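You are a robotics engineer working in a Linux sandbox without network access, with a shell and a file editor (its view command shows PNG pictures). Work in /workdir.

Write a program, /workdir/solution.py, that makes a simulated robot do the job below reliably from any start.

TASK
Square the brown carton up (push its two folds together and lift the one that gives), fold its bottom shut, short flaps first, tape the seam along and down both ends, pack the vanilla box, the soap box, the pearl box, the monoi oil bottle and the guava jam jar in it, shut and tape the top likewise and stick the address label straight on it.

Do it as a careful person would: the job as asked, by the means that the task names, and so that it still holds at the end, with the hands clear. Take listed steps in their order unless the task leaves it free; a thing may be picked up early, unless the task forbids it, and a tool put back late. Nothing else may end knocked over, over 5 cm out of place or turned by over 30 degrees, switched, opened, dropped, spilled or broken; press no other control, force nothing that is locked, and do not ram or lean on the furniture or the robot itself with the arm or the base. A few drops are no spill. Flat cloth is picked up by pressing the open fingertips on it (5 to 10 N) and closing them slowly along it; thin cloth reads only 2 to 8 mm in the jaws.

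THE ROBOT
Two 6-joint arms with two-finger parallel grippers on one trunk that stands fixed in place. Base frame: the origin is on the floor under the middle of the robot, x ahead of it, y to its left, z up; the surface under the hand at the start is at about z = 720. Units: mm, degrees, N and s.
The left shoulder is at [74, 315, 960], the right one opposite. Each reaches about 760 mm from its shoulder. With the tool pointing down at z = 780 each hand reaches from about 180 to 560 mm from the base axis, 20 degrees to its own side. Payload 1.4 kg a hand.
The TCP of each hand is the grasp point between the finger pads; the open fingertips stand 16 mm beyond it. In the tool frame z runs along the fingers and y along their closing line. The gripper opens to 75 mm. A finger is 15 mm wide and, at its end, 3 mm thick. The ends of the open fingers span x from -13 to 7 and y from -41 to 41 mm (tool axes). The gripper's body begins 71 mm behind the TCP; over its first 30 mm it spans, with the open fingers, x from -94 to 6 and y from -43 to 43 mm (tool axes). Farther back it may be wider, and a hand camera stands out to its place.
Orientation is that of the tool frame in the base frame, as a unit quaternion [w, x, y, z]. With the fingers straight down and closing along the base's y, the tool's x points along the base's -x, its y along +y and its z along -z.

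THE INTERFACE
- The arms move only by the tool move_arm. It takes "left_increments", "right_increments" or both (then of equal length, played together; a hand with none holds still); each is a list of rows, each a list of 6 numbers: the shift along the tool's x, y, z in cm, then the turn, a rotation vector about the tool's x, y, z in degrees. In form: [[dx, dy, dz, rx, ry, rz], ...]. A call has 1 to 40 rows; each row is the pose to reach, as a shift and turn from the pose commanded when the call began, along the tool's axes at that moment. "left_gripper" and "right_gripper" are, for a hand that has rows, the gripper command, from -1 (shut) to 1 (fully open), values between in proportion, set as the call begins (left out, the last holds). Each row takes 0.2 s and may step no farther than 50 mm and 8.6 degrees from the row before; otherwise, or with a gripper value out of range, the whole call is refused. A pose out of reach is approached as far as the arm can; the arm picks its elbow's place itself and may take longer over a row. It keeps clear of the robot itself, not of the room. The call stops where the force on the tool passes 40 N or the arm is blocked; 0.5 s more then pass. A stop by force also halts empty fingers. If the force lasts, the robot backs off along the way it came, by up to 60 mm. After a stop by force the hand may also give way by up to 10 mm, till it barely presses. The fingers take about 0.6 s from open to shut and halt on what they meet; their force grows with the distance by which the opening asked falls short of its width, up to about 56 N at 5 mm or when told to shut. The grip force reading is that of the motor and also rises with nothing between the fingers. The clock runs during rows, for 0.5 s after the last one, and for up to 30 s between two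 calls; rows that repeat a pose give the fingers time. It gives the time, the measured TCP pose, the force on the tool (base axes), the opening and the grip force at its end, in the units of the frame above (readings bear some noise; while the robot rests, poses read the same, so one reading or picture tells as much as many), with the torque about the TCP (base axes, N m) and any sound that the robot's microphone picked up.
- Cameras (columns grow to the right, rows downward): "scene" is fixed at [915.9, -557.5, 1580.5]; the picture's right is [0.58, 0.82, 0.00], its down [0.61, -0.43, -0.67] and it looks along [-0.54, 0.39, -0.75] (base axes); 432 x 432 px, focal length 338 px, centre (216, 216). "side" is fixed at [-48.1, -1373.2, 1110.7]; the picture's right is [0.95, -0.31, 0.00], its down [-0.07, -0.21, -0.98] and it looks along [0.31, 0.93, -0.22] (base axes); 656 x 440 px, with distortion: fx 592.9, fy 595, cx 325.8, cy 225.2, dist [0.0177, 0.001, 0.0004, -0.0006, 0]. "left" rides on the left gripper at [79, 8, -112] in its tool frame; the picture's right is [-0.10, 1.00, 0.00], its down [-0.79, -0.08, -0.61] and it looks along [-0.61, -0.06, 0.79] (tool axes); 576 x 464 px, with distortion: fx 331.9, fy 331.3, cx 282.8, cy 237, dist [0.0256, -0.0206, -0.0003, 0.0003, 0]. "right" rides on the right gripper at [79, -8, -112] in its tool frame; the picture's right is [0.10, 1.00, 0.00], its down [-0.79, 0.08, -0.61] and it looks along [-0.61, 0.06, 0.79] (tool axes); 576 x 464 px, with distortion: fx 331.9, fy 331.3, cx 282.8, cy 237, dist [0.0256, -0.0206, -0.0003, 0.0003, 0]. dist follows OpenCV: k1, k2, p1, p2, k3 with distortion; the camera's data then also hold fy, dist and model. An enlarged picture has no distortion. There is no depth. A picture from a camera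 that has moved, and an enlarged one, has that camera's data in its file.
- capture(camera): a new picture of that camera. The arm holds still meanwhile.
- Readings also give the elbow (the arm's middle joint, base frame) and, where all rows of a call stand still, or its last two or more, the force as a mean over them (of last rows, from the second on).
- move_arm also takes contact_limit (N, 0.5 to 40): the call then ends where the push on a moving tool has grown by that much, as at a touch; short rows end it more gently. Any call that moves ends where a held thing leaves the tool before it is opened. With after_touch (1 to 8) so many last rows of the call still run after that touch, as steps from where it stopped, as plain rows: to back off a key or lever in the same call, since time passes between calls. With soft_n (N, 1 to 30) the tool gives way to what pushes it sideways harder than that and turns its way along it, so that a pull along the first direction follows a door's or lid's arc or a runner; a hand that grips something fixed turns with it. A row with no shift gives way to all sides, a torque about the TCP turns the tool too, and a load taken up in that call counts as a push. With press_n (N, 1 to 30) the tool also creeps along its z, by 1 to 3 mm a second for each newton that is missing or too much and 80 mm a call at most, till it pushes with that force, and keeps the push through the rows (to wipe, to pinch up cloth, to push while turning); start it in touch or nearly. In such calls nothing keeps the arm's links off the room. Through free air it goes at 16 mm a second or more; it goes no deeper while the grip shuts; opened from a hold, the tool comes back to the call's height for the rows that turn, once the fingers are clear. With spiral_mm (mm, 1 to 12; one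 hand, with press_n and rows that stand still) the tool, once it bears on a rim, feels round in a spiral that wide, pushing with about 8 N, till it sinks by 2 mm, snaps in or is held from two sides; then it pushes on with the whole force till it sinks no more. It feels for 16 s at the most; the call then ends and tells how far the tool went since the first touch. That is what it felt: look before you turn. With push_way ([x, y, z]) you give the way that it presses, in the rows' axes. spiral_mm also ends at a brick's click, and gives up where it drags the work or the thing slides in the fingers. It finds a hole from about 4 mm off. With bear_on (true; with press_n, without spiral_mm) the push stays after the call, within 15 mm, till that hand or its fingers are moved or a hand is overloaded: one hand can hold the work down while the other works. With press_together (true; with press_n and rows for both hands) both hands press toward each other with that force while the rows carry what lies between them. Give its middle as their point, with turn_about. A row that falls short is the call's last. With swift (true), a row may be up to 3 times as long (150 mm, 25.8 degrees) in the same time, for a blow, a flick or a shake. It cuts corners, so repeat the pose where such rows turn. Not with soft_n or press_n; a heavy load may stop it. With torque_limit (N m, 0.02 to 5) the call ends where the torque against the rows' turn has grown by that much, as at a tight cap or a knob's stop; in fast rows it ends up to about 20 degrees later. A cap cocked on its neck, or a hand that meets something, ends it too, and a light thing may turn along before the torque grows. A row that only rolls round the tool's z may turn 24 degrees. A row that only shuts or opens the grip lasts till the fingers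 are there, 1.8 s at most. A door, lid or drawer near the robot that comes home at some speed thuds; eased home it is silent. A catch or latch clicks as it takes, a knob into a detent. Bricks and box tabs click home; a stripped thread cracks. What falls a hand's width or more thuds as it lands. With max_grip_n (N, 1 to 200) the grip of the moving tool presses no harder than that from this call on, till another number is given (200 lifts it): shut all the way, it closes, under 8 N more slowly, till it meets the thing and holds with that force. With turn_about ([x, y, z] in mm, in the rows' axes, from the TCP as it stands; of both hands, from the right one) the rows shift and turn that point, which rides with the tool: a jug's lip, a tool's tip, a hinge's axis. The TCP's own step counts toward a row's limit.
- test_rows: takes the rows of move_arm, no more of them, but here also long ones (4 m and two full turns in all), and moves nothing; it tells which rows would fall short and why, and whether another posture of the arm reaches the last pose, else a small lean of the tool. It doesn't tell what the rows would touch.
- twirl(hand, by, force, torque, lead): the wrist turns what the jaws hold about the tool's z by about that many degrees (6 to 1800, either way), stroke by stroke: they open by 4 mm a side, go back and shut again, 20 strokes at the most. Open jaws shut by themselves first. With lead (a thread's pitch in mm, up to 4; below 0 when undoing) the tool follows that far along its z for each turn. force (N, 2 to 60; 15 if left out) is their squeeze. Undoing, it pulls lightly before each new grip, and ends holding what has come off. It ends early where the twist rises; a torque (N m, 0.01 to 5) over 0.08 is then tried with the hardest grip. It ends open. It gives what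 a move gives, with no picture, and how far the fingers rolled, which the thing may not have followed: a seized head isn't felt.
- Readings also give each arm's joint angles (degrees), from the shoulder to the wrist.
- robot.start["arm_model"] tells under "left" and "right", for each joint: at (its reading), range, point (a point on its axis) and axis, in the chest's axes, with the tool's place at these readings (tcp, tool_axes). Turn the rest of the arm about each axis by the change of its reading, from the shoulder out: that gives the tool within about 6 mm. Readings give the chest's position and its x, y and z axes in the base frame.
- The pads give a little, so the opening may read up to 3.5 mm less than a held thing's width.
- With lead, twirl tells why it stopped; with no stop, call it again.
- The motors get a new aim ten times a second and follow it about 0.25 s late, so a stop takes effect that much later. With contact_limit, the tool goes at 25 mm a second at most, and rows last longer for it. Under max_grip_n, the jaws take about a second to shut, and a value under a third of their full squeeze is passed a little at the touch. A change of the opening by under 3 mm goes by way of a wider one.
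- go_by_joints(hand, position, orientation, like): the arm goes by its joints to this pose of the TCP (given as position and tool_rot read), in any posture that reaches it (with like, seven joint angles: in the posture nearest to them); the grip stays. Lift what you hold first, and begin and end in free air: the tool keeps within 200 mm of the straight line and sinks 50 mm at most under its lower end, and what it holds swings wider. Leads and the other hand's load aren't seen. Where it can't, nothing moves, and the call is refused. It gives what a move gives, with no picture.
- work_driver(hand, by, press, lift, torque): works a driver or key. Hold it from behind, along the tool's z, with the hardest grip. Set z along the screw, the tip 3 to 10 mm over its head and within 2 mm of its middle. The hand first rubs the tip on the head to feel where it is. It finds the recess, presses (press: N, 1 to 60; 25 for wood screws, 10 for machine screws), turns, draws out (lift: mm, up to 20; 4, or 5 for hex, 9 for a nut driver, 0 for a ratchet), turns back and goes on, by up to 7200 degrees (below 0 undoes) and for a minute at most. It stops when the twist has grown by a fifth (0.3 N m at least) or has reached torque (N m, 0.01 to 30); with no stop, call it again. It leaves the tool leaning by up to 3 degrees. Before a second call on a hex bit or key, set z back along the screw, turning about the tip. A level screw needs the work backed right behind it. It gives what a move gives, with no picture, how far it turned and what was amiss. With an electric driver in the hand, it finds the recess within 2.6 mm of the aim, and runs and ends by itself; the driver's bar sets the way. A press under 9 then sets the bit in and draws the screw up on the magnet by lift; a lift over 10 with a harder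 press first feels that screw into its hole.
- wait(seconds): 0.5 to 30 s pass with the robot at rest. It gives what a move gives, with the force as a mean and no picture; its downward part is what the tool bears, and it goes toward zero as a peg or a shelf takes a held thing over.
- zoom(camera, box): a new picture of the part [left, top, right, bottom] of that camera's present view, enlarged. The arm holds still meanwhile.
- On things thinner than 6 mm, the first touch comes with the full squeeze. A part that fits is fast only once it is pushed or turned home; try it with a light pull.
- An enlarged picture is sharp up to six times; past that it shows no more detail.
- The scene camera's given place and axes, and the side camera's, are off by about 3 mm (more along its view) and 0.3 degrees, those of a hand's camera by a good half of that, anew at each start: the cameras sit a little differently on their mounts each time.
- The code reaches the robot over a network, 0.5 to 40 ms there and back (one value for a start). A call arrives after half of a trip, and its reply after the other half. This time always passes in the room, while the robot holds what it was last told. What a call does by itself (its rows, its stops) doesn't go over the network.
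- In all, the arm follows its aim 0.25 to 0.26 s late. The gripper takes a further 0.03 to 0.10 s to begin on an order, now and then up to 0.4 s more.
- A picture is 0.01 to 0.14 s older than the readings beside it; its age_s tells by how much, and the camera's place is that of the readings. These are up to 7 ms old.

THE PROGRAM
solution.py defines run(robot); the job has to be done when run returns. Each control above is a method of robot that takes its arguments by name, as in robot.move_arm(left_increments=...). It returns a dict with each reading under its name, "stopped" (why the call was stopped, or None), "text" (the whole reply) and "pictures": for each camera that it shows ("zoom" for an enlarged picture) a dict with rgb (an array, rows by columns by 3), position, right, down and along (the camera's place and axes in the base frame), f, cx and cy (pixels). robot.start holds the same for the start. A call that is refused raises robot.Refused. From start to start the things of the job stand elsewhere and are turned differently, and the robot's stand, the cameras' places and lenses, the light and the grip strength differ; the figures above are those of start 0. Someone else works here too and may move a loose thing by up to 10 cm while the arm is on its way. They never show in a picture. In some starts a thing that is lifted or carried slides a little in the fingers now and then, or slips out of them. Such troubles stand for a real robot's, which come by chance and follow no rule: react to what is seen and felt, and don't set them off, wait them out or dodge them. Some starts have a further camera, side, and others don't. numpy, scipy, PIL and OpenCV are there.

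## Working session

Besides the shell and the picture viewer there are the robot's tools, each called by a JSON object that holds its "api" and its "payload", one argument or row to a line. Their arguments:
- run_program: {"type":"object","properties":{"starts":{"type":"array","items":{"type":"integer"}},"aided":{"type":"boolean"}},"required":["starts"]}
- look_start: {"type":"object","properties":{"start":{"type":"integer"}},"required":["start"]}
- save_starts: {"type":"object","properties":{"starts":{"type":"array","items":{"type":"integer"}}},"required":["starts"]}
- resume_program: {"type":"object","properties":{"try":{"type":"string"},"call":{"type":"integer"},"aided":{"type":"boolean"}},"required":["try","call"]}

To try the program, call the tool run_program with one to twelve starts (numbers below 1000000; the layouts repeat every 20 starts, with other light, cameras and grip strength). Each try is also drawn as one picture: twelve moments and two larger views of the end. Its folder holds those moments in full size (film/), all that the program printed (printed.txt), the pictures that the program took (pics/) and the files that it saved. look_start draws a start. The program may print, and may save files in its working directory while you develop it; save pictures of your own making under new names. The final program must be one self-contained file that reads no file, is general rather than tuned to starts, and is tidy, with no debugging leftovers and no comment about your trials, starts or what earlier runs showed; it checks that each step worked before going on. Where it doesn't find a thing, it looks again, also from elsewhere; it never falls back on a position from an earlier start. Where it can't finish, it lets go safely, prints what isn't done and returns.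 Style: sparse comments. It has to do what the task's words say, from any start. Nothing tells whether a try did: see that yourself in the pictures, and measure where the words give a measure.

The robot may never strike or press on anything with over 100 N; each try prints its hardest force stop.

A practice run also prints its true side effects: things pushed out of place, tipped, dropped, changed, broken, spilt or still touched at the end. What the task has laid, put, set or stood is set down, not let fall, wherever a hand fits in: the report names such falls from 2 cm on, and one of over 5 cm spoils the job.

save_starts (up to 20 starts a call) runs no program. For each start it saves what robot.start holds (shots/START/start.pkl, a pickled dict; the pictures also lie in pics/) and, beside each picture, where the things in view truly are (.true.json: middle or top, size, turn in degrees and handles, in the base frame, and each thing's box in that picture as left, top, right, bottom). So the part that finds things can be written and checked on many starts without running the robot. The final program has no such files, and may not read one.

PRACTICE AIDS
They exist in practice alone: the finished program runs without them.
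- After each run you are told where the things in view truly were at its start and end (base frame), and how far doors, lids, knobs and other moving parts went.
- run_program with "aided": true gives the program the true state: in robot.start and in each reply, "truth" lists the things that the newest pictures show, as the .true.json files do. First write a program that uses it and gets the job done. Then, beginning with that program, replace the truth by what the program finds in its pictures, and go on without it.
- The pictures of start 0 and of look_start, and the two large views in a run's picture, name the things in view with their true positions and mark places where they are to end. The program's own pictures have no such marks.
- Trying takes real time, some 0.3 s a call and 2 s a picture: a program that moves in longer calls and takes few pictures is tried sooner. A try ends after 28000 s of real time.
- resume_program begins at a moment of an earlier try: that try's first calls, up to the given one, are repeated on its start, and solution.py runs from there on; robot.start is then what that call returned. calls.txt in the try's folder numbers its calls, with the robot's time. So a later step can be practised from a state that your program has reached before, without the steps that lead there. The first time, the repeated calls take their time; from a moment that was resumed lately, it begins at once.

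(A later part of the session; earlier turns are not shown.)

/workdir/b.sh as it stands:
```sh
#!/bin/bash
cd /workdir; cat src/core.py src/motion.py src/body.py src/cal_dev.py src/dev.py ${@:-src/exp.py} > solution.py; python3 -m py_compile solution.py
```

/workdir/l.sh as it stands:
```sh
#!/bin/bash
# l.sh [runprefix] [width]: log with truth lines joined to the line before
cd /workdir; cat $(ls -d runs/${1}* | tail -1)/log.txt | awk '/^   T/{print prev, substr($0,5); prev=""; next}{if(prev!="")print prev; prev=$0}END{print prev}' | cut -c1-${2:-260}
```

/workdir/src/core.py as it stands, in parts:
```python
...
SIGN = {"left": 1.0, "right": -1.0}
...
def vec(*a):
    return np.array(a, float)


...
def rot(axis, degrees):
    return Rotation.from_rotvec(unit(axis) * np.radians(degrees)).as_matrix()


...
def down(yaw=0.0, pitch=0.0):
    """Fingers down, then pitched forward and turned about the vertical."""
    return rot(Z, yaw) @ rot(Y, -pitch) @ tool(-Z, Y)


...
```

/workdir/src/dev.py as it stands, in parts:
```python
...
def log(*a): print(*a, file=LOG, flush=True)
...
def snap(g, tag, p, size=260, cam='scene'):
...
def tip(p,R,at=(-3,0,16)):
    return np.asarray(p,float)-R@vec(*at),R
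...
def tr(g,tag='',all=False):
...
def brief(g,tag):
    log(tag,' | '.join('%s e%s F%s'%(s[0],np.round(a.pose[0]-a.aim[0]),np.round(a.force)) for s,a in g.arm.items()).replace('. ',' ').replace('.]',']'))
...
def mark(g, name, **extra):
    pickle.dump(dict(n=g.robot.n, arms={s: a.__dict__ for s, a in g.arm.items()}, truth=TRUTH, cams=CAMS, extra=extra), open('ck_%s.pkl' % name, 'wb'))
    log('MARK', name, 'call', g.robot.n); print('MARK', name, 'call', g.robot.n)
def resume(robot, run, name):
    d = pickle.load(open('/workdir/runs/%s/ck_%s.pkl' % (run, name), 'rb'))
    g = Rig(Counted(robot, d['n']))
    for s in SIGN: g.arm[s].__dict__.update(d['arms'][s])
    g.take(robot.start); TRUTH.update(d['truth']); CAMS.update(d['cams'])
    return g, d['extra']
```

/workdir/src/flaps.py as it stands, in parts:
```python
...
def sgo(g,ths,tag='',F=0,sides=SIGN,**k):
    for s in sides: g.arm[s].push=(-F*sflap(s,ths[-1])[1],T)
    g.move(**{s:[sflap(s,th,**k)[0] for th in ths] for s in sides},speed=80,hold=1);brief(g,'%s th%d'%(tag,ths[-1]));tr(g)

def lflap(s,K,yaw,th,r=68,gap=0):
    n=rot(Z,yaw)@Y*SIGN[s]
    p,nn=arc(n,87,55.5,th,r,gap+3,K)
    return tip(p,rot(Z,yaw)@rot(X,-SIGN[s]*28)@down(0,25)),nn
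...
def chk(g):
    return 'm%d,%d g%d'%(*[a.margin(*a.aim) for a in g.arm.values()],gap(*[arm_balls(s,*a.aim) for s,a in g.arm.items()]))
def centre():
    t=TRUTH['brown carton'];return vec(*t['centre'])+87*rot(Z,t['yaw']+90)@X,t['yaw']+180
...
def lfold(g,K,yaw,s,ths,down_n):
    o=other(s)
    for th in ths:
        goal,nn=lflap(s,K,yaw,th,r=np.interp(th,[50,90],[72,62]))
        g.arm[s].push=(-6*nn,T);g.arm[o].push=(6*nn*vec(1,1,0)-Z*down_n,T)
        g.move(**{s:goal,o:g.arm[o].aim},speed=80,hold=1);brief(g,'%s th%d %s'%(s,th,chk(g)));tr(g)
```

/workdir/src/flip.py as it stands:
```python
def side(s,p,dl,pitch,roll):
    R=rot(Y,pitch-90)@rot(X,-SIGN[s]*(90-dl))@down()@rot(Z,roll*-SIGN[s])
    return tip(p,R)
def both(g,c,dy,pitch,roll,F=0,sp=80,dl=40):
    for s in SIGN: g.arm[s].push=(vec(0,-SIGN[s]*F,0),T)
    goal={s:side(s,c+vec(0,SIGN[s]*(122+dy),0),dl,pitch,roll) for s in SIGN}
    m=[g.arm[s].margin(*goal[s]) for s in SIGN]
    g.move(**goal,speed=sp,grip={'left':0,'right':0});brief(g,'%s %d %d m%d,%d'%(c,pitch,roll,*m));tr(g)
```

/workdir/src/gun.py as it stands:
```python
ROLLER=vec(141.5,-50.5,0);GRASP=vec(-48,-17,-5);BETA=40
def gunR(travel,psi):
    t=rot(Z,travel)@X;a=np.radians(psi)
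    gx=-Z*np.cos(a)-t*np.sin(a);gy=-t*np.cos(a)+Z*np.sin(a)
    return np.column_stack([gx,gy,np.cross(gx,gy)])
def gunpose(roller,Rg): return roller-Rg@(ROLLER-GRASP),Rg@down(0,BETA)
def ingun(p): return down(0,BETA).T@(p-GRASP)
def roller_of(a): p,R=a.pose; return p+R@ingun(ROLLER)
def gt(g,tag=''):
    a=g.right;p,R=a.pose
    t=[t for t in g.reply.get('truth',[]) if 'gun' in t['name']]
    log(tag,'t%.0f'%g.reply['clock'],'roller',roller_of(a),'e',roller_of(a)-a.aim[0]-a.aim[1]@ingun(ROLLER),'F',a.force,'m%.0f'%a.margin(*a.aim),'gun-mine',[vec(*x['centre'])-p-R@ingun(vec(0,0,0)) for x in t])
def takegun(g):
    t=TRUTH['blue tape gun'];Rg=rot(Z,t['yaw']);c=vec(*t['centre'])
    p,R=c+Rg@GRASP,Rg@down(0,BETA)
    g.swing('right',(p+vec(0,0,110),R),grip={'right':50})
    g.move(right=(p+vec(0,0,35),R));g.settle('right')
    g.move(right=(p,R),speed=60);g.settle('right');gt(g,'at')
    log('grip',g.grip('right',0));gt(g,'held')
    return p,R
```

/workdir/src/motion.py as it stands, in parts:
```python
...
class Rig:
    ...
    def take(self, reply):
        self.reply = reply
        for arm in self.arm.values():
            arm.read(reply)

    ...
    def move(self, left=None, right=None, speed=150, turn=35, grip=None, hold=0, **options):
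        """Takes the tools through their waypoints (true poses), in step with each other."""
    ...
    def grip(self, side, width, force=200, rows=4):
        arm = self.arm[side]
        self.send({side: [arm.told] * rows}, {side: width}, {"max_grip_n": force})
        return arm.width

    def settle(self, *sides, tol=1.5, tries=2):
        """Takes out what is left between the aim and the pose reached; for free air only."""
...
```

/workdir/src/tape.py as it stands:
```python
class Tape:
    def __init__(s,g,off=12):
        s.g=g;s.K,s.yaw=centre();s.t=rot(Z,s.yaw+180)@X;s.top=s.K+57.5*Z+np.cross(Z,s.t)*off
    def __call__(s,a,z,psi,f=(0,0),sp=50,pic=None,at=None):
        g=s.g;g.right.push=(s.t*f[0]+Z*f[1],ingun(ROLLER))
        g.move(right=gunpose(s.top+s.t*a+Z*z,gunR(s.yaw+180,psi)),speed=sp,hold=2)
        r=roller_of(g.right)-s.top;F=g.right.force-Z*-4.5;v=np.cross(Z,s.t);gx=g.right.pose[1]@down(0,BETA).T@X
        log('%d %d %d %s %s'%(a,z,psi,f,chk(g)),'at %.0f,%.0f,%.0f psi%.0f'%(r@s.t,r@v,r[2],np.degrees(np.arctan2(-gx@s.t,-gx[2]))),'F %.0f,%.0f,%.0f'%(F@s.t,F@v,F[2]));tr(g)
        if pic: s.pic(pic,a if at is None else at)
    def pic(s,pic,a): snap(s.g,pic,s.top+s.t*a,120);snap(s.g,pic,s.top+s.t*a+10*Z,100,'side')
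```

```bash
cd /workdir && ./l.sh 032 220 | grep -v "truth"; tools/m.py last 's0*.jpg' 4 400 0,2,4,6,1,3,5,7
```

```text
-155 20 32 (0, 0) m30,8 g73 at -154,0,10 psi31 F -3,0,2   t252 w=88 bbf=90 fbf=88 lbf=90 rbf=90 C392,92,861 y-163 t90
-155 -35 27 (0, 0) m30,8 g57 at -156,-1,-32 psi28 F 4,-1,-1   t254 w=88  C392,92,861 y-163 t90
-138 -35 27 (5, 0) m30,16 g75 at -133,-0,-42 psi25 F -9,1,2   t257 w=88  C389,89,864 y-163 t90
-138 -35 27 (8, 0) m30,16 g75 at -127,-1,-42 psi23 F -8,0,2   t258 w=88  C388,88,866 y-163 t90
  ! 259.3 ['heard: rip']
-138 -10 27 (8, 2) m30,9 g69 at -106,-4,-12 psi21 F -2,0,-1   t259 w=88 fbf=89 C376,84,874 y-163 t90
-136 15 29 (4, 2) m30,9 g76 at -114,-6,9 psi24 F -2,1,-0   t261 w=88 fbf=88 C381,86,871 y-163 t90
-128 24 30 (1, 1) m30,13 g90 at -121,-4,17 psi28 F -5,0,2   t262 w=88  C388,89,865 y-163 t90
-112 22 32 (2, 0) m30,24 g93 at -116,-1,22 psi32 F -1,0,2   t264 w=88  C389,89,864 y-163 t90
  ! 265.6 ['heard: snap, rip']
-108 14 34 (2, -9) m30,24 g79 at -97,-1,11 psi32 F -2,1,12   t266 w=88 fbf=90 C393,90,861 y-163 t90
  ! 267.2 ['heard: rip']
-80 14 34 (2, -9) m30,24 g52 at -73,-2,11 psi32 F 1,1,9   t267 w=88  C393,90,861 y-163 t90
  ! 268.8 ['heard: rip']
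-45 14 30 (2, -9) m30,23 g36 at -42,-2,11 psi29 F -4,-0,11   t269 w=88  C393,90,861 y-163 t90
MARK started call 134
  ! 274.2 ['heard: rip']
0 14 33 (2, -9) m29,23 g226 at 11,-5,10 psi31 F -2,0,11   t274 w=88  C392,91,861 y-163 t90
  ! 276.1 ['heard: rip']
50 14 33 (2, -9) m29,21 g235 at 63,-3,11 psi31 F -2,1,11   t276 w=88  C392,91,861 y-163 t90
  ! 278.3 ['heard: rip']
105 14 33 (2, -9) m29,20 g250 at 116,-4,11 psi31 F -2,1,11   t278 w=88  C392,91,861 y-163 t90
MARK end call 139
105 25 33 (0, 0) m29,20 g251 at 105,-1,23 psi33 F 1,0,-1   t280 w=88  C392,91,861 y-163 t90
150 20 33 (0, 0) m29,17 g266 at 149,0,20 psi33 F -1,0,1   t282 w=88  C392,91,861 y-163 t90
/workdir/runs/032_start0 8 (670, 1600, 3)
```

View /workdir/view/a.png

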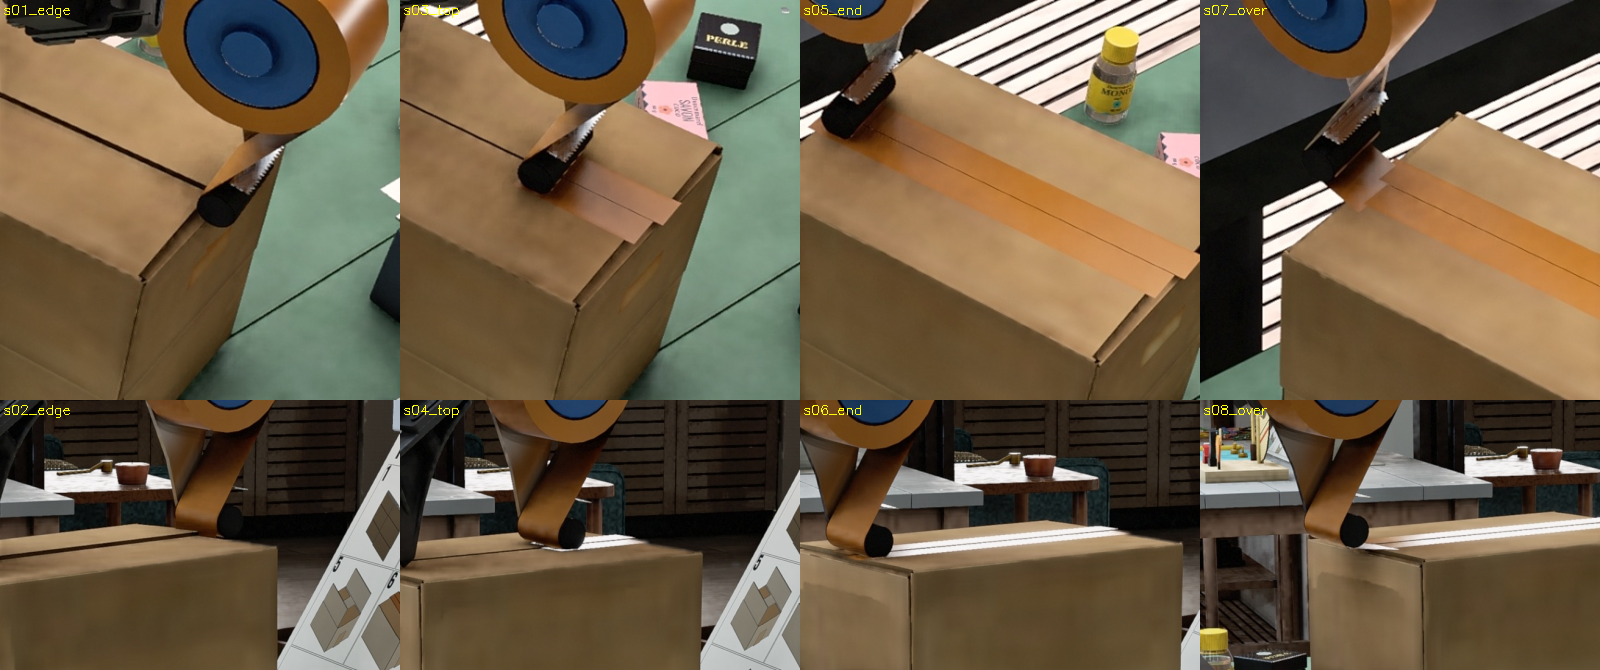

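```bash
cd /workdir
cat > src/exp.py <<'E'
def run(robot):
    g,_=resume(robot,'032_start0','end')
    roll=Tape(g);K,yaw=roll.K,roll.yaw;t=roll.t
    hp=lambda h:tip(K+rot(Z,yaw)@vec(10,50,57.5+h),rot(Z,yaw-90)@down(0,40))
    g.move(left=hp(40),grip={'left':0});g.left.push=(-14*Z,T);g.move(left=hp(0),speed=50,hold=1);brief(g,chk(g))
    roll(120,13,35,(0,-8));roll(132,8,38,(-2,-5));
    g.left.push=(-14*Z+5*t,T);g.move(left=hp(0))
    roll(137,-5,42,(-5,-1));roll(137,-25,45,(-5,-1));roll(137,-48,48,(-5,-1),pic='wall',at=120)
    mark(g,'wall')
    g.left.push=(-14*Z,T);g.move(left=hp(0))
    roll(160,-50,48);roll(170,-55,35,pic='a',at=120);roll(170,-55,20,pic='b',at=120);roll(175,-60,10,pic='c',at=120)
E
./b.sh src/sq.py src/gun.py src/flip.py src/flaps.py src/tape.py src/exp.py
```

```text
(no output)
```

{"api": "resume_program", "payload": {
  "try": "032_start0",
  "call": 139,
  "aided": true
}}

```text
start 0: the program ran to its end; ended at 300 s after 21 calls; force stops 0; side effects: gift carton front bottom is still touched; gift gun is still touched; picture: runs/033_start0/film.png
truly, at the start (base frame, mm): brown carton middle [405.0, 35.0, 722.0], turned -90.0 degrees; vanilla box middle [488.0, -574.0, 733.0], turned 179.0 degrees; brown carton inside top [355.0, 35.0, 808.0], turned -90.0 degrees; soap box middle [349.0, 301.0, 734.0], turned -39.0 degrees; pearl box middle [313.0, 402.0, 737.0], turned 36.0 degrees; monoi oil bottle middle [242.0, 315.0, 759.0], turned 64.0 degrees; guava jam jar middle [444.0, 419.0, 753.0], turned -56.0 degrees; address label middle [565.0, 295.0, 795.0], turned -90.0 degrees; brown carton back bottom flap middle [306.0, -135.0, 732.0], turned to 0.0 degrees (shut 90.0, open 0.0); brown carton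 front bottom flap middle [306.0, 35.0, 722.0], turned to 0.0 degrees (shut 90.0, open 0.0); brown carton right bottom flap middle [310.0, -170.0, 725.0], turned to -0.0 degrees (shut 90.0, open 0.0); brown carton left bottom flap middle [310.0, 70.0, 729.0], turned to 0.0 degrees (shut 90.0, open 0.0); brown carton back wall middle [405.0, -135.0, 732.0], turned to 178.0 degrees (shut 90.0, open 0.0); brown carton right wall middle [405.0, -170.0, 725.0], turned to 2.0 degrees (shut 90.0, open 0.0); brown carton left wall middle [405.0, 70.0, 729.0], turned to 2.0 degrees (shut 90.0, open 0.0); brown carton back top flap middle [504.0, -135.0, 732.0], turned to 0.0 degrees (shut 90.0, open 0.0)
truly, at the end (base frame, mm): brown carton middle [396.0, 79.0, 861.0], turned -163.0 degrees; vanilla box middle [488.0, -574.0, 733.0], turned 179.0 degrees; brown carton inside top [421.0, -4.0, 910.0], turned -163.0 degrees; soap box middle [349.0, 301.0, 734.0], turned -39.0 degrees; pearl box middle [313.0, 402.0, 737.0], turned 36.0 degrees; monoi oil bottle middle [242.0, 315.0, 759.0], turned 64.0 degrees; guava jam jar middle [444.0, 419.0, 753.0], turned -56.0 degrees; address label middle [565.0, 295.0, 795.0], turned -90.0 degrees; brown carton front bottom flap middle [408.0, 38.0, 916.0], turned to 89.8 degrees (shut 90.0, open 0.0); blue tape gun middle [297.0, -19.0, 1079.0], turned 45.0 degrees; brown carton right bottom flap middle [343.0, -29.0, 912.0], turned to 89.9 degrees (shut 90.0, open 0.0); brown carton left bottom flap middle [493.0, 19.0, 912.0], turned to 89.9 degrees (shut 90.0, open 0.0); brown carton back bottom flap middle [428.0, -47.0, 916.0], turned to 90.2 degrees (shut 90.0, open 0.0); brown carton right wall middle [301.0, -40.0, 860.0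], turned to 87.8 degrees (shut 90.0, open 0.0); brown carton left wall middle [535.0, 30.0, 861.0], turned to 87.8 degrees (shut 90.0, open 0.0); brown carton front top flap middle [394.0, 85.0, 762.0], turned to -7.9 degrees (shut 90.0, open 0.0)
truly, parts that move: brown carton back bottom flap turns from 90 (shut) to 0 (open) degrees: 0 at the start, 0 to 90.3 on the way, 90.2 at the end; brown carton front bottom flap turns from 90 (shut) to 0 (open) degrees: 0 at the start, 0 to 89.8 on the way, 89.8 at the end; brown carton right bottom flap turns from 90 (shut) to 0 (open) degrees: -0 at the start, -0 to 90 on the way, 89.9 at the end; brown carton left bottom flap turns from 90 (shut) to 0 (open) degrees: 0 at the start, 0 to 90.2 on the way, 89.9 at the end; brown carton back wall turns from 90 (shut) to 0 (open) degrees: 178 at the start, 92.2 to 178 on the way, 92.2 at the end; brown carton right wall turns from 90 (shut) to 0 (open) degrees: 2 at the start, 2 to 87.8 on the way, 87.8 at the end; brown carton left wall turns from 90 (shut) to 0 (open) degrees: 2 at the start, 2 to 87.8 on the way, 87.8 at the end; brown carton back top flap turns from 90 (shut) to 0 (open) degrees: 0 at the start, 0 to 0 on the way, 0 at the end
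MARK wall call 149
```

```bash
cd /workdir && ./l.sh 033 220 | grep -v "truth"; tools/m.py last 's0*.jpg' 4 400 0,2,4,6,1,3,5,7
```

```text
m59,20 g151 l e[-23   9   2] F[-2  3 21] | r e[-5 -2 -1] F[ 0 -2  7]
120 13 35 (0, -8) m59,19 g169 at 118,1,11 psi35 F -2,1,9   t285 w=88 bbf=90 fbf=90 ftf=-7 lbf=90 rbf=90 C396,80,861 y-163 t90
132 8 38 (-2, -5) m59,18 g186 at 117,7,13 psi40 F -1,1,6   t286 w=88  C396,80,861 y-163 t90
137 -5 42 (-5, -1) m59,18 g198 at 97,19,17 psi49 F -0,-0,2   t289 w=88  C396,80,861 y-163 t90
137 -25 45 (-5, -1) m59,18 g205 at 91,18,14 psi54 F -1,0,4   t290 w=88  C396,80,861 y-163 t90
137 -48 48 (-5, -1) m59,17 g214 at 85,14,13 psi60 F -0,2,4   t292 w=88  C396,80,861 y-163 t90
MARK wall call 149
  ! 294.7 ['heard: rip']
160 -50 48 (0, 0) m59,15 g237 at 122,-2,9 psi59 F -2,2,6   t295 w=88  C396,79,861 y-163 t90
170 -55 35 (0, 0) m59,16 g211 at 119,-17,9 psi48 F 0,0,5   t296 w=88  C396,79,861 y-163 t90
170 -55 20 (0, 0) m59,18 g168 at 111,-30,11 psi35 F -0,-0,9   t299 w=88 ftf=-8 C396,79,861 y-163 t90
175 -60 10 (0, 0) m59,19 g142 at 109,-40,10 psi26 F 1,0,12   t300 w=88  C396,79,861 y-163 t90
/workdir/runs/033_start0 8 (670, 1600, 3)
```

View /workdir/view/a.png

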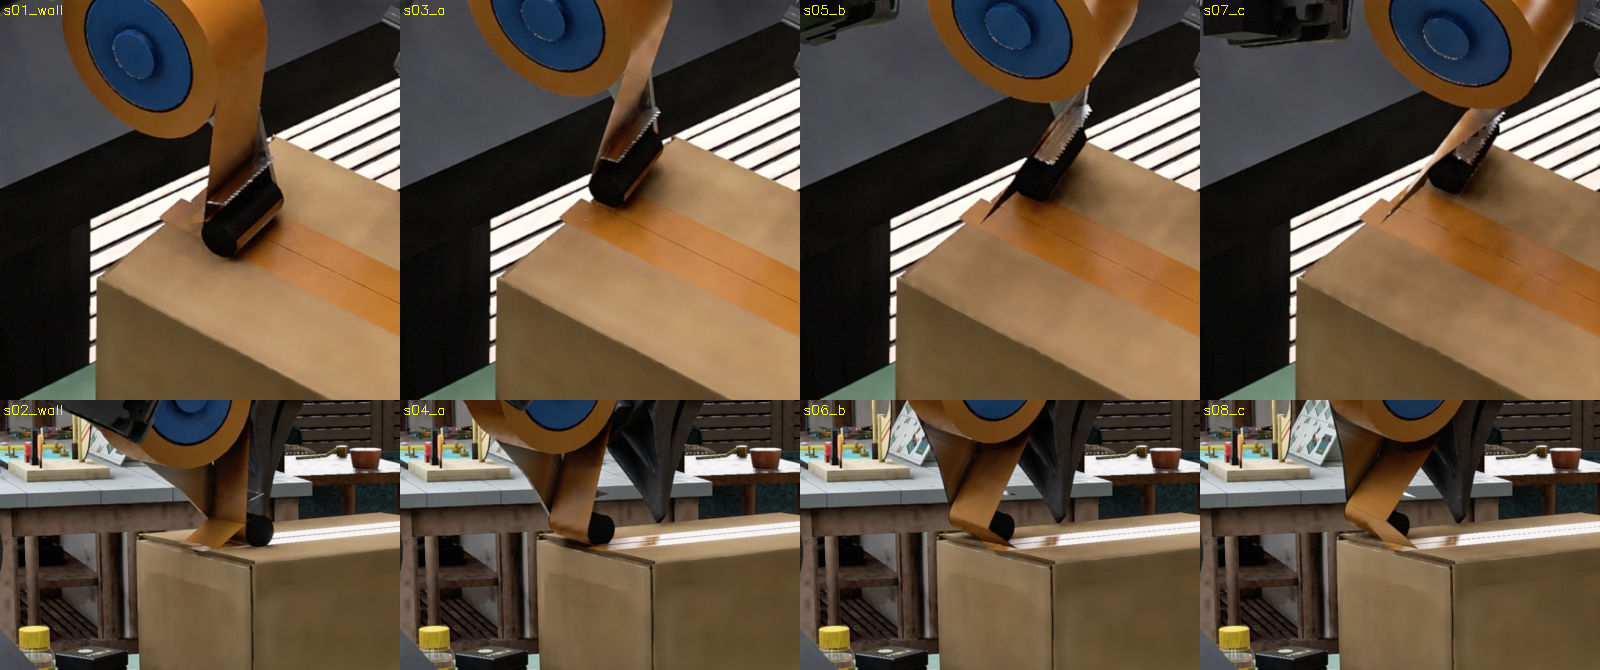

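```bash
cd /workdir && cat > src/exp.py <<'E'
def run(robot):
    g,_=resume(robot,'032_start0','end')
    roll=Tape(g);K,yaw=roll.K,roll.yaw;t=roll.t
    hp=lambda h:tip(K+rot(Z,yaw)@vec(20,45,57.5+h),rot(Z,yaw-90)@down(0,40))
    g.move(left=hp(40),grip={'left':0});g.move(left=hp(3),speed=60);g.left.push=(-8*Z,T);g.move(left=hp(0),speed=50,hold=1);brief(g,chk(g))
    roll(118,14,35,(0,-4));roll(125,22,38);roll(150,15,42);roll(150,-8,45)
    g.left.push=(-8*Z+3*t,T);g.move(left=hp(0))
    roll(138,-8,45,(-3,0));roll(138,-28,48,(-3,0));roll(138,-50,52,(-3,0),pic='wall',at=120)
    mark(g,'wall')
    g.left.push=(-8*Z,T);g.move(left=hp(0))
    roll(155,-50,48);roll(165,-55,35,pic='a',at=120);roll(170,-55,20,pic='b',at=120);roll(180,-60,5,pic='c',at=120)
E
./b.sh src/sq.py src/gun.py src/flip.py src/flaps.py src/tape.py src/exp.py
```

```text
(no output)
```

{"api": "resume_program", "payload": {
  "try": "032_start0",
  "call": 139,
  "aided": true
}}

```text
start 0: the program ran to its end; ended at 304 s after 24 calls; force stops 0; side effects: gift carton front bottom is still touched; gift gun is still touched; picture: runs/034_start0/film.png
truly, at the start (base frame, mm): brown carton middle [405.0, 35.0, 722.0], turned -90.0 degrees; vanilla box middle [488.0, -574.0, 733.0], turned 179.0 degrees; brown carton inside top [355.0, 35.0, 808.0], turned -90.0 degrees; soap box middle [349.0, 301.0, 734.0], turned -39.0 degrees; pearl box middle [313.0, 402.0, 737.0], turned 36.0 degrees; monoi oil bottle middle [242.0, 315.0, 759.0], turned 64.0 degrees; guava jam jar middle [444.0, 419.0, 753.0], turned -56.0 degrees; address label middle [565.0, 295.0, 795.0], turned -90.0 degrees; brown carton back bottom flap middle [306.0, -135.0, 732.0], turned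 to 0.0 degrees (shut 90.0, open 0.0); brown carton front bottom flap middle [306.0, 35.0, 722.0], turned to 0.0 degrees (shut 90.0, open 0.0); brown carton right bottom flap middle [310.0, -170.0, 725.0], turned to -0.0 degrees (shut 90.0, open 0.0); brown carton left bottom flap middle [310.0, 70.0, 729.0], turned to 0.0 degrees (shut 90.0, open 0.0); brown carton back wall middle [405.0, -135.0, 732.0], turned to 178.0 degrees (shut 90.0, open 0.0); brown carton right wall middle [405.0, -170.0, 725.0], turned to 2.0 degrees (shut 90.0, open 0.0); brown carton left wall middle [405.0, 70.0, 729.0], turned to 2.0 degrees (shut 90.0, open 0.0); brown carton back top flap middle [504.0, -135.0, 732.0], turned to 0.0 degrees (shut 90.0, open 0.0)
truly, at the end (base frame, mm): brown carton middle [392.0, 90.0, 861.0], turned -162.0 degrees; vanilla box middle [488.0, -574.0, 733.0], turned 179.0 degrees; brown carton inside top [419.0, 8.0, 911.0], turned -162.0 degrees; soap box middle [349.0, 301.0, 734.0], turned -39.0 degrees; pearl box middle [313.0, 402.0, 737.0], turned 36.0 degrees; monoi oil bottle middle [242.0, 315.0, 759.0], turned 64.0 degrees; guava jam jar middle [444.0, 419.0, 753.0], turned -56.0 degrees; address label middle [565.0, 295.0, 795.0], turned -90.0 degrees; brown carton front bottom flap middle [405.0, 49.0, 917.0], turned to 89.7 degrees (shut 90.0, open 0.0); blue tape gun middle [275.0, -39.0, 1010.0], turned 83.0 degrees; brown carton left bottom flap middle [490.0, 32.0, 913.0], turned to 89.9 degrees (shut 90.0, open 0.0); brown carton back bottom flap middle [426.0, -36.0, 917.0], turned to 90.1 degrees (shut 90.0, open 0.0); brown carton right bottom flap middle [341.0, -18.0, 913.0], turned to 89.9 degrees (shut 90.0, open 0.0);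 brown carton left wall middle [532.0, 43.0, 861.0], turned to 87.8 degrees (shut 90.0, open 0.0); brown carton back wall middle [439.0, -77.0, 861.0], turned to 92.2 degrees (shut 90.0, open 0.0); brown carton right wall middle [299.0, -30.0, 861.0], turned to 87.8 degrees (shut 90.0, open 0.0)
truly, parts that move: brown carton back bottom flap turns from 90 (shut) to 0 (open) degrees: 0 at the start, 0 to 90.3 on the way, 90.1 at the end; brown carton front bottom flap turns from 90 (shut) to 0 (open) degrees: 0 at the start, 0 to 89.7 on the way, 89.7 at the end; brown carton right bottom flap turns from 90 (shut) to 0 (open) degrees: -0 at the start, -0 to 90 on the way, 89.9 at the end; brown carton left bottom flap turns from 90 (shut) to 0 (open) degrees: 0 at the start, 0 to 90.2 on the way, 89.9 at the end; brown carton back wall turns from 90 (shut) to 0 (open) degrees: 178 at the start, 92.2 to 178 on the way, 92.2 at the end; brown carton right wall turns from 90 (shut) to 0 (open) degrees: 2 at the start, 2 to 87.8 on the way, 87.8 at the end; brown carton left wall turns from 90 (shut) to 0 (open) degrees: 2 at the start, 2 to 87.8 on the way, 87.8 at the end; brown carton back top flap turns from 90 (shut) to 0 (open) degrees: 0 at the start, 0 to 0 on the way, 0 at the end
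MARK wall call 152
```

```bash
cd /workdir && ./l.sh 034 220 | grep -v "truth"; tools/m.py last 's0*.jpg' 2 640 1,3,5,7
```

```text
m58,20 g158 l e[-1 -0  4] F[ 1  0 12] | r e[-6 -1 -1] F[1 1 7]
118 14 35 (0, -4) m58,19 g175 at 119,-2,14 psi35 F -1,2,7   t285 w=88 bbf=90 fbf=90 lbf=90 rbf=90 C392,91,861 y-163 t90
125 22 38 (0, 0) m58,19 g190 at 125,-0,21 psi38 F 0,1,1   t287 w=88  C392,91,861 y-163 t90
150 15 42 (0, 0) m58,17 g222 at 151,1,13 psi41 F -0,2,2   t288 w=88  C392,91,861 y-163 t90
150 -8 45 (0, 0) m58,16 g226 at 153,3,-11 psi44 F -0,0,2   t290 w=88  C392,91,861 y-163 t90
  ! 292.0 ['heard: rip']
138 -8 45 (-3, 0) m58,17 g215 at 137,5,-16 psi44 F 3,-0,-0   t292 w=88  C392,91,861 y-162 t90
138 -28 48 (-3, 0) m58,17 g222 at 137,3,-26 psi48 F 2,1,2   t294 w=88  C392,91,861 y-162 t90
138 -50 52 (-3, 0) m58,11 g234 at 136,3,-50 psi52 F 0,1,2   t295 w=88  C392,91,861 y-162 t90
MARK wall call 152
155 -50 48 (0, 0) m58,15 g240 at 154,2,-51 psi48 F -0,-1,-1   t298 w=88  C392,90,861 y-162 t90
165 -55 35 (0, 0) m58,16 g215 at 166,2,-59 psi34 F 1,-0,-0   t300 w=88  C392,90,861 y-162 t90
170 -55 20 (0, 0) m58,18 g176 at 170,2,-59 psi19 F 2,-1,-1   t302 w=88  C392,90,861 y-162 t90
180 -60 5 (0, 0) m58,20 g139 at 191,-11,-50 psi3 F 5,-2,3   t304 w=88  C392,90,861 y-162 t90
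/workdir/runs/034_start0 4 (866, 1280, 3)
```

View /workdir/view/a.png

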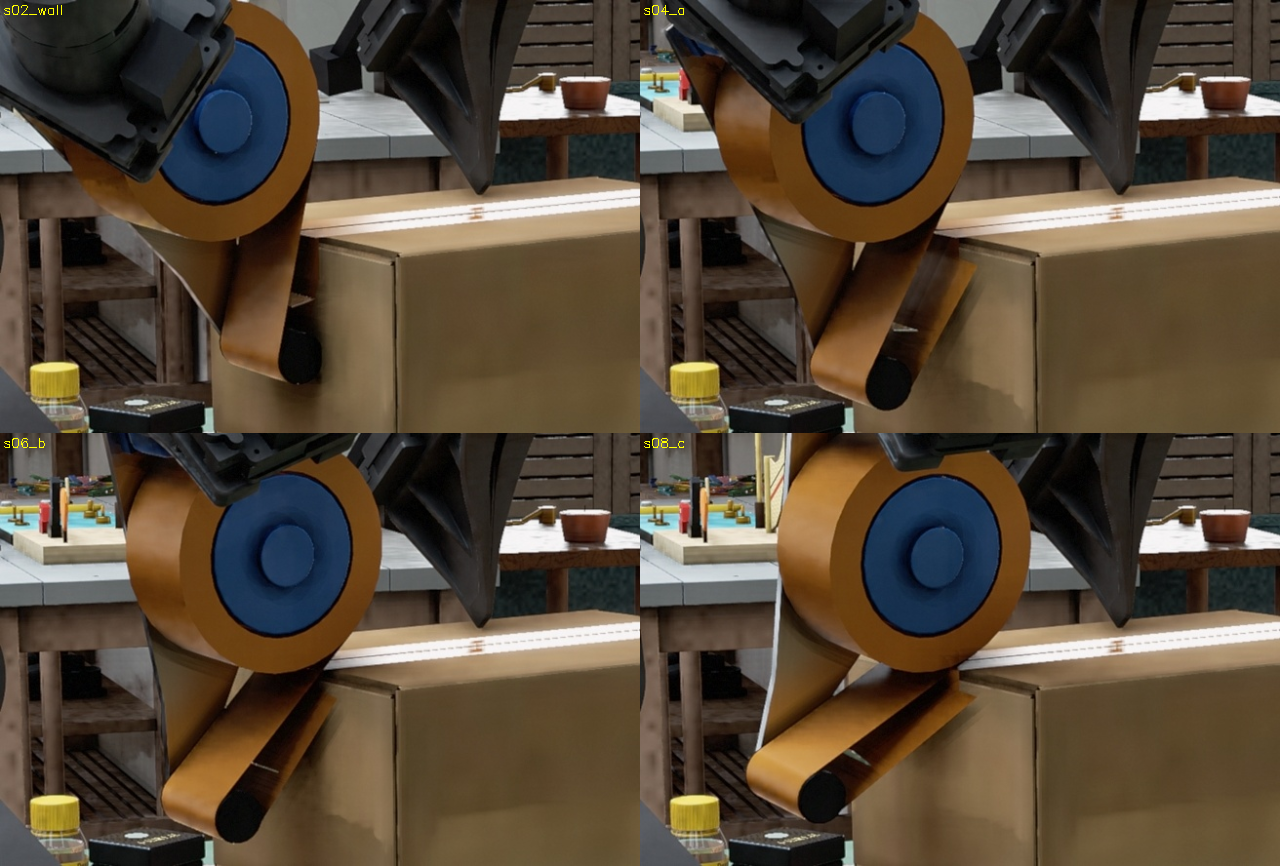

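```bash
cd /workdir && cat > src/exp.py <<'E'
def run(robot):
    g,_=resume(robot,'034_start0','wall')
    roll=Tape(g);K,yaw=roll.K,roll.yaw;t=roll.t
    hp=lambda h:tip(K+rot(Z,yaw)@vec(20,45,57.5+h),rot(Z,yaw-90)@down(0,40))
    roll(145,-50,50);roll(145,-12,50)
    g.left.push=(-10*Z+5*t,T);g.move(left=hp(0))
    roll(137,-12,50,(-6,0));roll(137,-30,50,(-6,0));roll(137,-52,52,(-6,0),pic='wall',at=120)
    roll(137,-52,44,(-6,0));roll(140,-52,36,(-6,0));roll(143,-52,28,(-6,0),pic='a',at=120);roll(146,-52,20,(-6,0))
    g.left.push=(-8*Z,T);g.move(left=hp(0))
    roll(175,-40,30,pic='b',at=120)
    roll(175,60,30,pic='c',at=120)
    mark(g,'cut')
E
./b.sh src/sq.py src/gun.py src/flip.py src/flaps.py src/tape.py src/exp.py
```

```text
(no output)
```

{"api": "resume_program", "payload": {
  "try": "034_start0",
  "call": 152,
  "aided": true
}}

```text
start 0: the program ran to its end; ended at 317 s after 21 calls; force stops 0; side effects: gift carton front bottom is still touched; gift gun is still touched; picture: runs/035_start0/film.png
truly, at the start (base frame, mm): brown carton middle [405.0, 35.0, 722.0], turned -90.0 degrees; vanilla box middle [488.0, -574.0, 733.0], turned 179.0 degrees; brown carton inside top [355.0, 35.0, 808.0], turned -90.0 degrees; soap box middle [349.0, 301.0, 734.0], turned -39.0 degrees; pearl box middle [313.0, 402.0, 737.0], turned 36.0 degrees; monoi oil bottle middle [242.0, 315.0, 759.0], turned 64.0 degrees; guava jam jar middle [444.0, 419.0, 753.0], turned -56.0 degrees; address label middle [565.0, 295.0, 795.0], turned -90.0 degrees; brown carton back bottom flap middle [306.0, -135.0, 732.0], turned to 0.0 degrees (shut 90.0, open 0.0); brown carton front bottom flap middle [306.0, 35.0, 722.0], turned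 to 0.0 degrees (shut 90.0, open 0.0); brown carton right bottom flap middle [310.0, -170.0, 725.0], turned to -0.0 degrees (shut 90.0, open 0.0); brown carton left bottom flap middle [310.0, 70.0, 729.0], turned to 0.0 degrees (shut 90.0, open 0.0); brown carton back wall middle [405.0, -135.0, 732.0], turned to 178.0 degrees (shut 90.0, open 0.0); brown carton right wall middle [405.0, -170.0, 725.0], turned to 2.0 degrees (shut 90.0, open 0.0); brown carton left wall middle [405.0, 70.0, 729.0], turned to 2.0 degrees (shut 90.0, open 0.0); brown carton back top flap middle [504.0, -135.0, 732.0], turned to 0.0 degrees (shut 90.0, open 0.0)
truly, at the end (base frame, mm): brown carton middle [400.0, 93.0, 861.0], turned -158.0 degrees; vanilla box middle [488.0, -574.0, 733.0], turned 179.0 degrees; brown carton inside top [432.0, 13.0, 911.0], turned -158.0 degrees; soap box middle [349.0, 301.0, 734.0], turned -39.0 degrees; pearl box middle [313.0, 402.0, 737.0], turned 36.0 degrees; monoi oil bottle middle [242.0, 315.0, 759.0], turned 64.0 degrees; guava jam jar middle [444.0, 419.0, 753.0], turned -56.0 degrees; address label middle [565.0, 295.0, 795.0], turned -90.0 degrees; brown carton front bottom flap middle [416.0, 53.0, 917.0], turned to 89.8 degrees (shut 90.0, open 0.0); blue tape gun middle [232.0, -62.0, 1118.0], turned 25.0 degrees; brown carton left bottom flap middle [501.0, 42.0, 913.0], turned to 89.8 degrees (shut 90.0, open 0.0); brown carton back bottom flap middle [442.0, -30.0, 917.0], turned to 90.0 degrees (shut 90.0, open 0.0); brown carton right bottom flap middle [356.0, -19.0, 913.0], turned to 89.8 degrees (shut 90.0, open 0.0); brown carton left wall middle [542.0, 57.0, 861.0], turned to 87.8 degrees (shut 90.0, open 0.0); brown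 carton back wall middle [458.0, -70.0, 861.0], turned to 92.1 degrees (shut 90.0, open 0.0); brown carton right wall middle [316.0, -33.0, 861.0], turned to 87.8 degrees (shut 90.0, open 0.0)
truly, parts that move: brown carton back bottom flap turns from 90 (shut) to 0 (open) degrees: 0 at the start, 0 to 90.3 on the way, 90 at the end; brown carton front bottom flap turns from 90 (shut) to 0 (open) degrees: 0 at the start, 0 to 89.8 on the way, 89.8 at the end; brown carton right bottom flap turns from 90 (shut) to 0 (open) degrees: -0 at the start, -0 to 90 on the way, 89.8 at the end; brown carton left bottom flap turns from 90 (shut) to 0 (open) degrees: 0 at the start, 0 to 90.2 on the way, 89.8 at the end; brown carton back wall turns from 90 (shut) to 0 (open) degrees: 178 at the start, 92.1 to 178 on the way, 92.1 at the end; brown carton right wall turns from 90 (shut) to 0 (open) degrees: 2 at the start, 2 to 87.8 on the way, 87.8 at the end; brown carton left wall turns from 90 (shut) to 0 (open) degrees: 2 at the start, 2 to 87.8 on the way, 87.8 at the end; brown carton back top flap turns from 90 (shut) to 0 (open) degrees: 0 at the start, 0 to 0 on the way, 0 at the end
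MARK cut call 173
```

```bash
cd /workdir && ./l.sh 035 220 | grep -v "truth"; tools/m.py last 's0*.jpg' 2 640 1,3,5,7
```

```text
145 -50 50 (0, 0) m58,14 g235 at 148,-0,-56 psi49 F 2,-1,-0   t297 w=88 bbf=90 fbf=90 lbf=90 rbf=90 C392,91,861 y-162 t90
145 -12 50 (0, 0) m58,20 g233 at 146,1,-16 psi49 F 0,-1,-1   t298 w=88  C392,91,861 y-162 t90
  ! 300.6 ['heard: rip']
137 -12 50 (-6, 0) m59,20 g225 at 136,5,-18 psi49 F 6,-1,0   t301 w=88  C392,91,861 y-162 t90
137 -30 50 (-6, 0) m59,19 g226 at 136,3,-30 psi50 F 5,1,2   t302 w=88  C392,91,861 y-162 t90
  ! 303.4 ['heard: rip']
137 -52 52 (-6, 0) m59,12 g234 at 136,1,-50 psi52 F 4,0,2   t303 w=88  C392,91,861 y-162 t90
  ! 305.1 ['heard: snap']
137 -52 44 (-6, 0) m59,20 g212 at 136,1,-55 psi44 F 7,-1,-1   t305 w=88  C392,91,861 y-162 t90
140 -52 36 (-6, 0) m59,21 g193 at 138,-1,-52 psi36 F 10,-0,0   t307 w=88  C392,91,861 y-162 t90
143 -52 28 (-6, 0) m59,21 g173 at 140,-7,-45 psi29 F 9,-0,1   t308 w=88  C392,91,861 y-162 t90
146 -52 20 (-6, 0) m59,22 g153 at 143,-12,-39 psi22 F 10,-1,3   t310 w=88  C392,91,861 y-162 t90
175 -40 30 (0, 0) m59,20 g210 at 176,1,-41 psi30 F -1,1,1   t313 w=88  C400,93,861 y-158 t90
175 60 30 (0, 0) m59,20 g223 at 174,2,55 psi29 F 1,0,-2   t316 w=88  C400,93,861 y-158 t90
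MARK cut call 173
/workdir/runs/035_start0 4 (866, 1280, 3)
```

View /workdir/view/a.png

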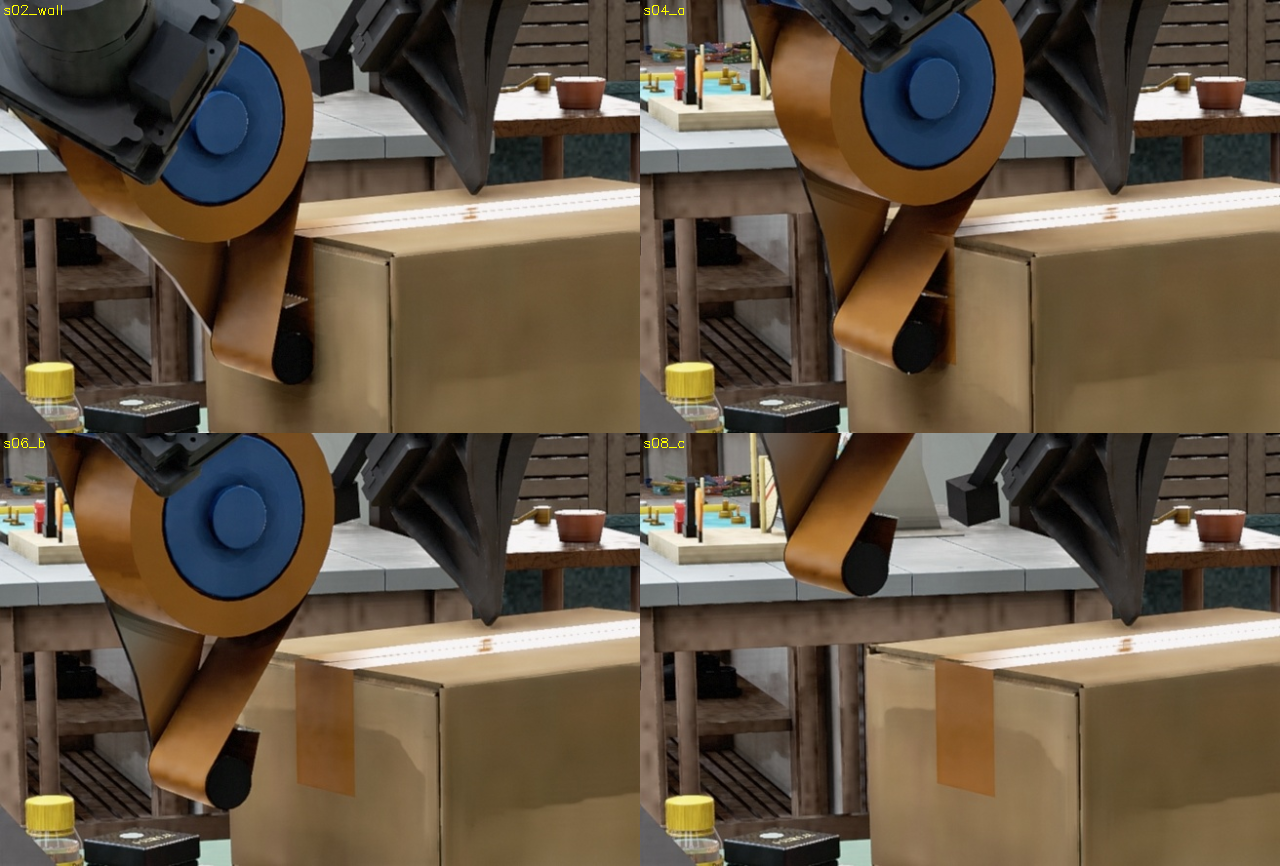

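```bash
cd /workdir
cat > src/exp.py <<'E'
def run(robot):
    g,_=resume(robot,'022_start0','up')
    for s in SIGN: g.arm[s].push=None
    sgo(g,[0],gap=25);g.settle('left','right')
    sgo(g,[0],gap=0)
    for th in (15,40,65,90,100): sgo(g,[th-10,th],F=5)
    g.take(g.robot.wait(seconds=8));tr(g)
    sgo(g,[80,70,50,20],'back',gap=10)
    g.move(left=tip(vec(330,280,1030),down(-30,20)),right=tip(C+vec(-30,-130,180),down(90,30)))
    K,yaw=centre()
    def pinch(K,yaw,dz=0): return K+rot(Z,yaw)@vec(0,87,126+dz),down(yaw,30)
    g.move(right=pinch(K,yaw,50),grip={'right':50});g.settle('right');g.move(right=pinch(K,yaw));g.grip('right',0,25);tr(g)
    K2=vec(420,-80,861)
    g.move(right=[pinch(K,yaw,20)]+[pinch(K+(K2-K)*u,yaw+(20-yaw)*u,20) for u in (.25,.5,.75,1)],speed=80);log(chk(g));tr(g)
    g.move(right=pinch(K2,20,-1),speed=40);g.grip('right',50);tr(g)
    g.move(right=[pinch(K2,20,50),(lflap('right',K2,20,0,gap=25)[0][0]+70*Z,lflap('right',K2,20,0)[0][1])])
    K,yaw=centre()
    g.move(**{s:(lflap(s,K,yaw,0,gap=25)[0][0]+60*Z,lflap(s,K,yaw,0)[0][1]) for s in SIGN},grip={'left':0,'right':0},max_grip_n=200)
    g.move(left=lflap('left',K,yaw,0,gap=15,r=72)[0],right=lflap('right',K,yaw,0,gap=20,r=0)[0])
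    g.move(right=lflap('right',K,yaw,0,gap=6,r=-5)[0]);g.settle('left','right');tr(g)
    mark(g,'a')
    lfold(g,K,yaw,'left',[0,10,20,30,45,60,75,90],0)
    snap(g,'a',K+60*Z,180)
E
./b.sh src/sq.py src/gun.py src/flip.py src/flaps.py src/tape.py src/exp.py
```

```text
(no output)
```

{"api": "resume_program", "payload": {
  "try": "022_start0",
  "call": 40,
  "aided": true
}}

```text
start 0: the program ran to its end; ended at 142 s after 34 calls; force stops 0; side effects: gift carton back is still touched; gift carton front bottom is still touched; gift carton back bottom is still touched; picture: runs/036_start0/film.png
truly, at the start (base frame, mm): brown carton middle [405.0, 35.0, 722.0], turned -90.0 degrees; vanilla box middle [488.0, -574.0, 733.0], turned 179.0 degrees; brown carton inside top [355.0, 35.0, 808.0], turned -90.0 degrees; soap box middle [349.0, 301.0, 734.0], turned -39.0 degrees; pearl box middle [313.0, 402.0, 737.0], turned 36.0 degrees; monoi oil bottle middle [242.0, 315.0, 759.0], turned 64.0 degrees; guava jam jar middle [444.0, 419.0, 753.0], turned -56.0 degrees; address label middle [565.0, 295.0, 795.0], turned -90.0 degrees; brown carton back bottom flap middle [306.0, -135.0, 732.0], turned to 0.0 degrees (shut 90.0, open 0.0); brown carton front bottom flap middle [306.0, 35.0, 722.0], turned to 0.0 degrees (shut 90.0, open 0.0); brown carton right bottom flap middle [310.0, -170.0, 725.0], turned to -0.0 degrees (shut 90.0, open 0.0); brown carton left bottom flap middle [310.0, 70.0, 729.0], turned to 0.0 degrees (shut 90.0, open 0.0); brown carton back wall middle [405.0, -135.0, 732.0], turned to 178.0 degrees (shut 90.0, open 0.0); brown carton right wall middle [405.0, -170.0, 725.0], turned to 2.0 degrees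 (shut 90.0, open 0.0); brown carton left wall middle [405.0, 70.0, 729.0], turned to 2.0 degrees (shut 90.0, open 0.0); brown carton back top flap middle [504.0, -135.0, 732.0], turned to 0.0 degrees (shut 90.0, open 0.0)
truly, at the end (base frame, mm): brown carton middle [399.0, -25.0, 861.0], turned -162.0 degrees; vanilla box middle [488.0, -574.0, 733.0], turned 179.0 degrees; brown carton inside top [426.0, -108.0, 910.0], turned -162.0 degrees; soap box middle [349.0, 301.0, 734.0], turned -39.0 degrees; pearl box middle [313.0, 402.0, 737.0], turned 36.0 degrees; monoi oil bottle middle [242.0, 315.0, 759.0], turned 64.0 degrees; guava jam jar middle [444.0, 419.0, 753.0], turned -56.0 degrees; address label middle [565.0, 295.0, 795.0], turned -90.0 degrees; brown carton front bottom flap middle [399.0, -25.0, 960.0], turned to -0.3 degrees (shut 90.0, open 0.0); brown carton back bottom flap middle [452.0, -189.0, 958.0], turned to 2.9 degrees (shut 90.0, open 0.0); brown carton back wall middle [452.0, -190.0, 860.0], turned to 90.0 degrees (shut 90.0, open 0.0); brown carton right bottom flap middle [346.0, -133.0, 932.0], turned to 62.0 degrees (shut 90.0, open 0.0); brown carton left bottom flap middle [506.0, -83.0, 932.0], turned to 62.2 degrees (shut 90.0, open 0.0); brown carton back top flap middle [449.0, -181.0, 762.0], turned to 12.8 degrees (shut 90.0, open 0.0); brown carton right wall middle [310.0, -144.0, 860.0], turned to 90.0 degrees (shut 90.0, open 0.0); brown carton left wall middle [542.0, -71.0, 860.0], turned to 90.0 degrees (shut 90.0, open 0.0)
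truly, parts that move: brown carton back bottom flap turns from 90 (shut) to 0 (open) degrees: 0 at the start, 0 to 2.9 on the way, 2.9 at the end; brown carton front bottom flap turns from 90 (shut) to 0 (open) degrees: 0 at the start, -3.3 to 4.9 on the way, -0.3 at the end; brown carton right bottom flap turns from 90 (shut) to 0 (open) degrees: -0 at the start, -0 to 105 on the way, 62 at the end; brown carton left bottom flap turns from 90 (shut) to 0 (open) degrees: 0 at the start, 0 to 105.3 on the way, 62.2 at the end; brown carton back wall turns from 90 (shut) to 0 (open) degrees: 178 at the start, 90 to 178 on the way, 90 at the end; brown carton right wall turns from 90 (shut) to 0 (open) degrees: 2 at the start, 2 to 90 on the way, 90 at the end; brown carton left wall turns from 90 (shut) to 0 (open) degrees: 2 at the start, 2 to 90 on the way, 90 at the end; brown carton back top flap turns from 90 (shut) to 0 (open) degrees: 0 at the start, -1.2 to 12.8 on the way, 12.8 at the end
MARK a call 65
```

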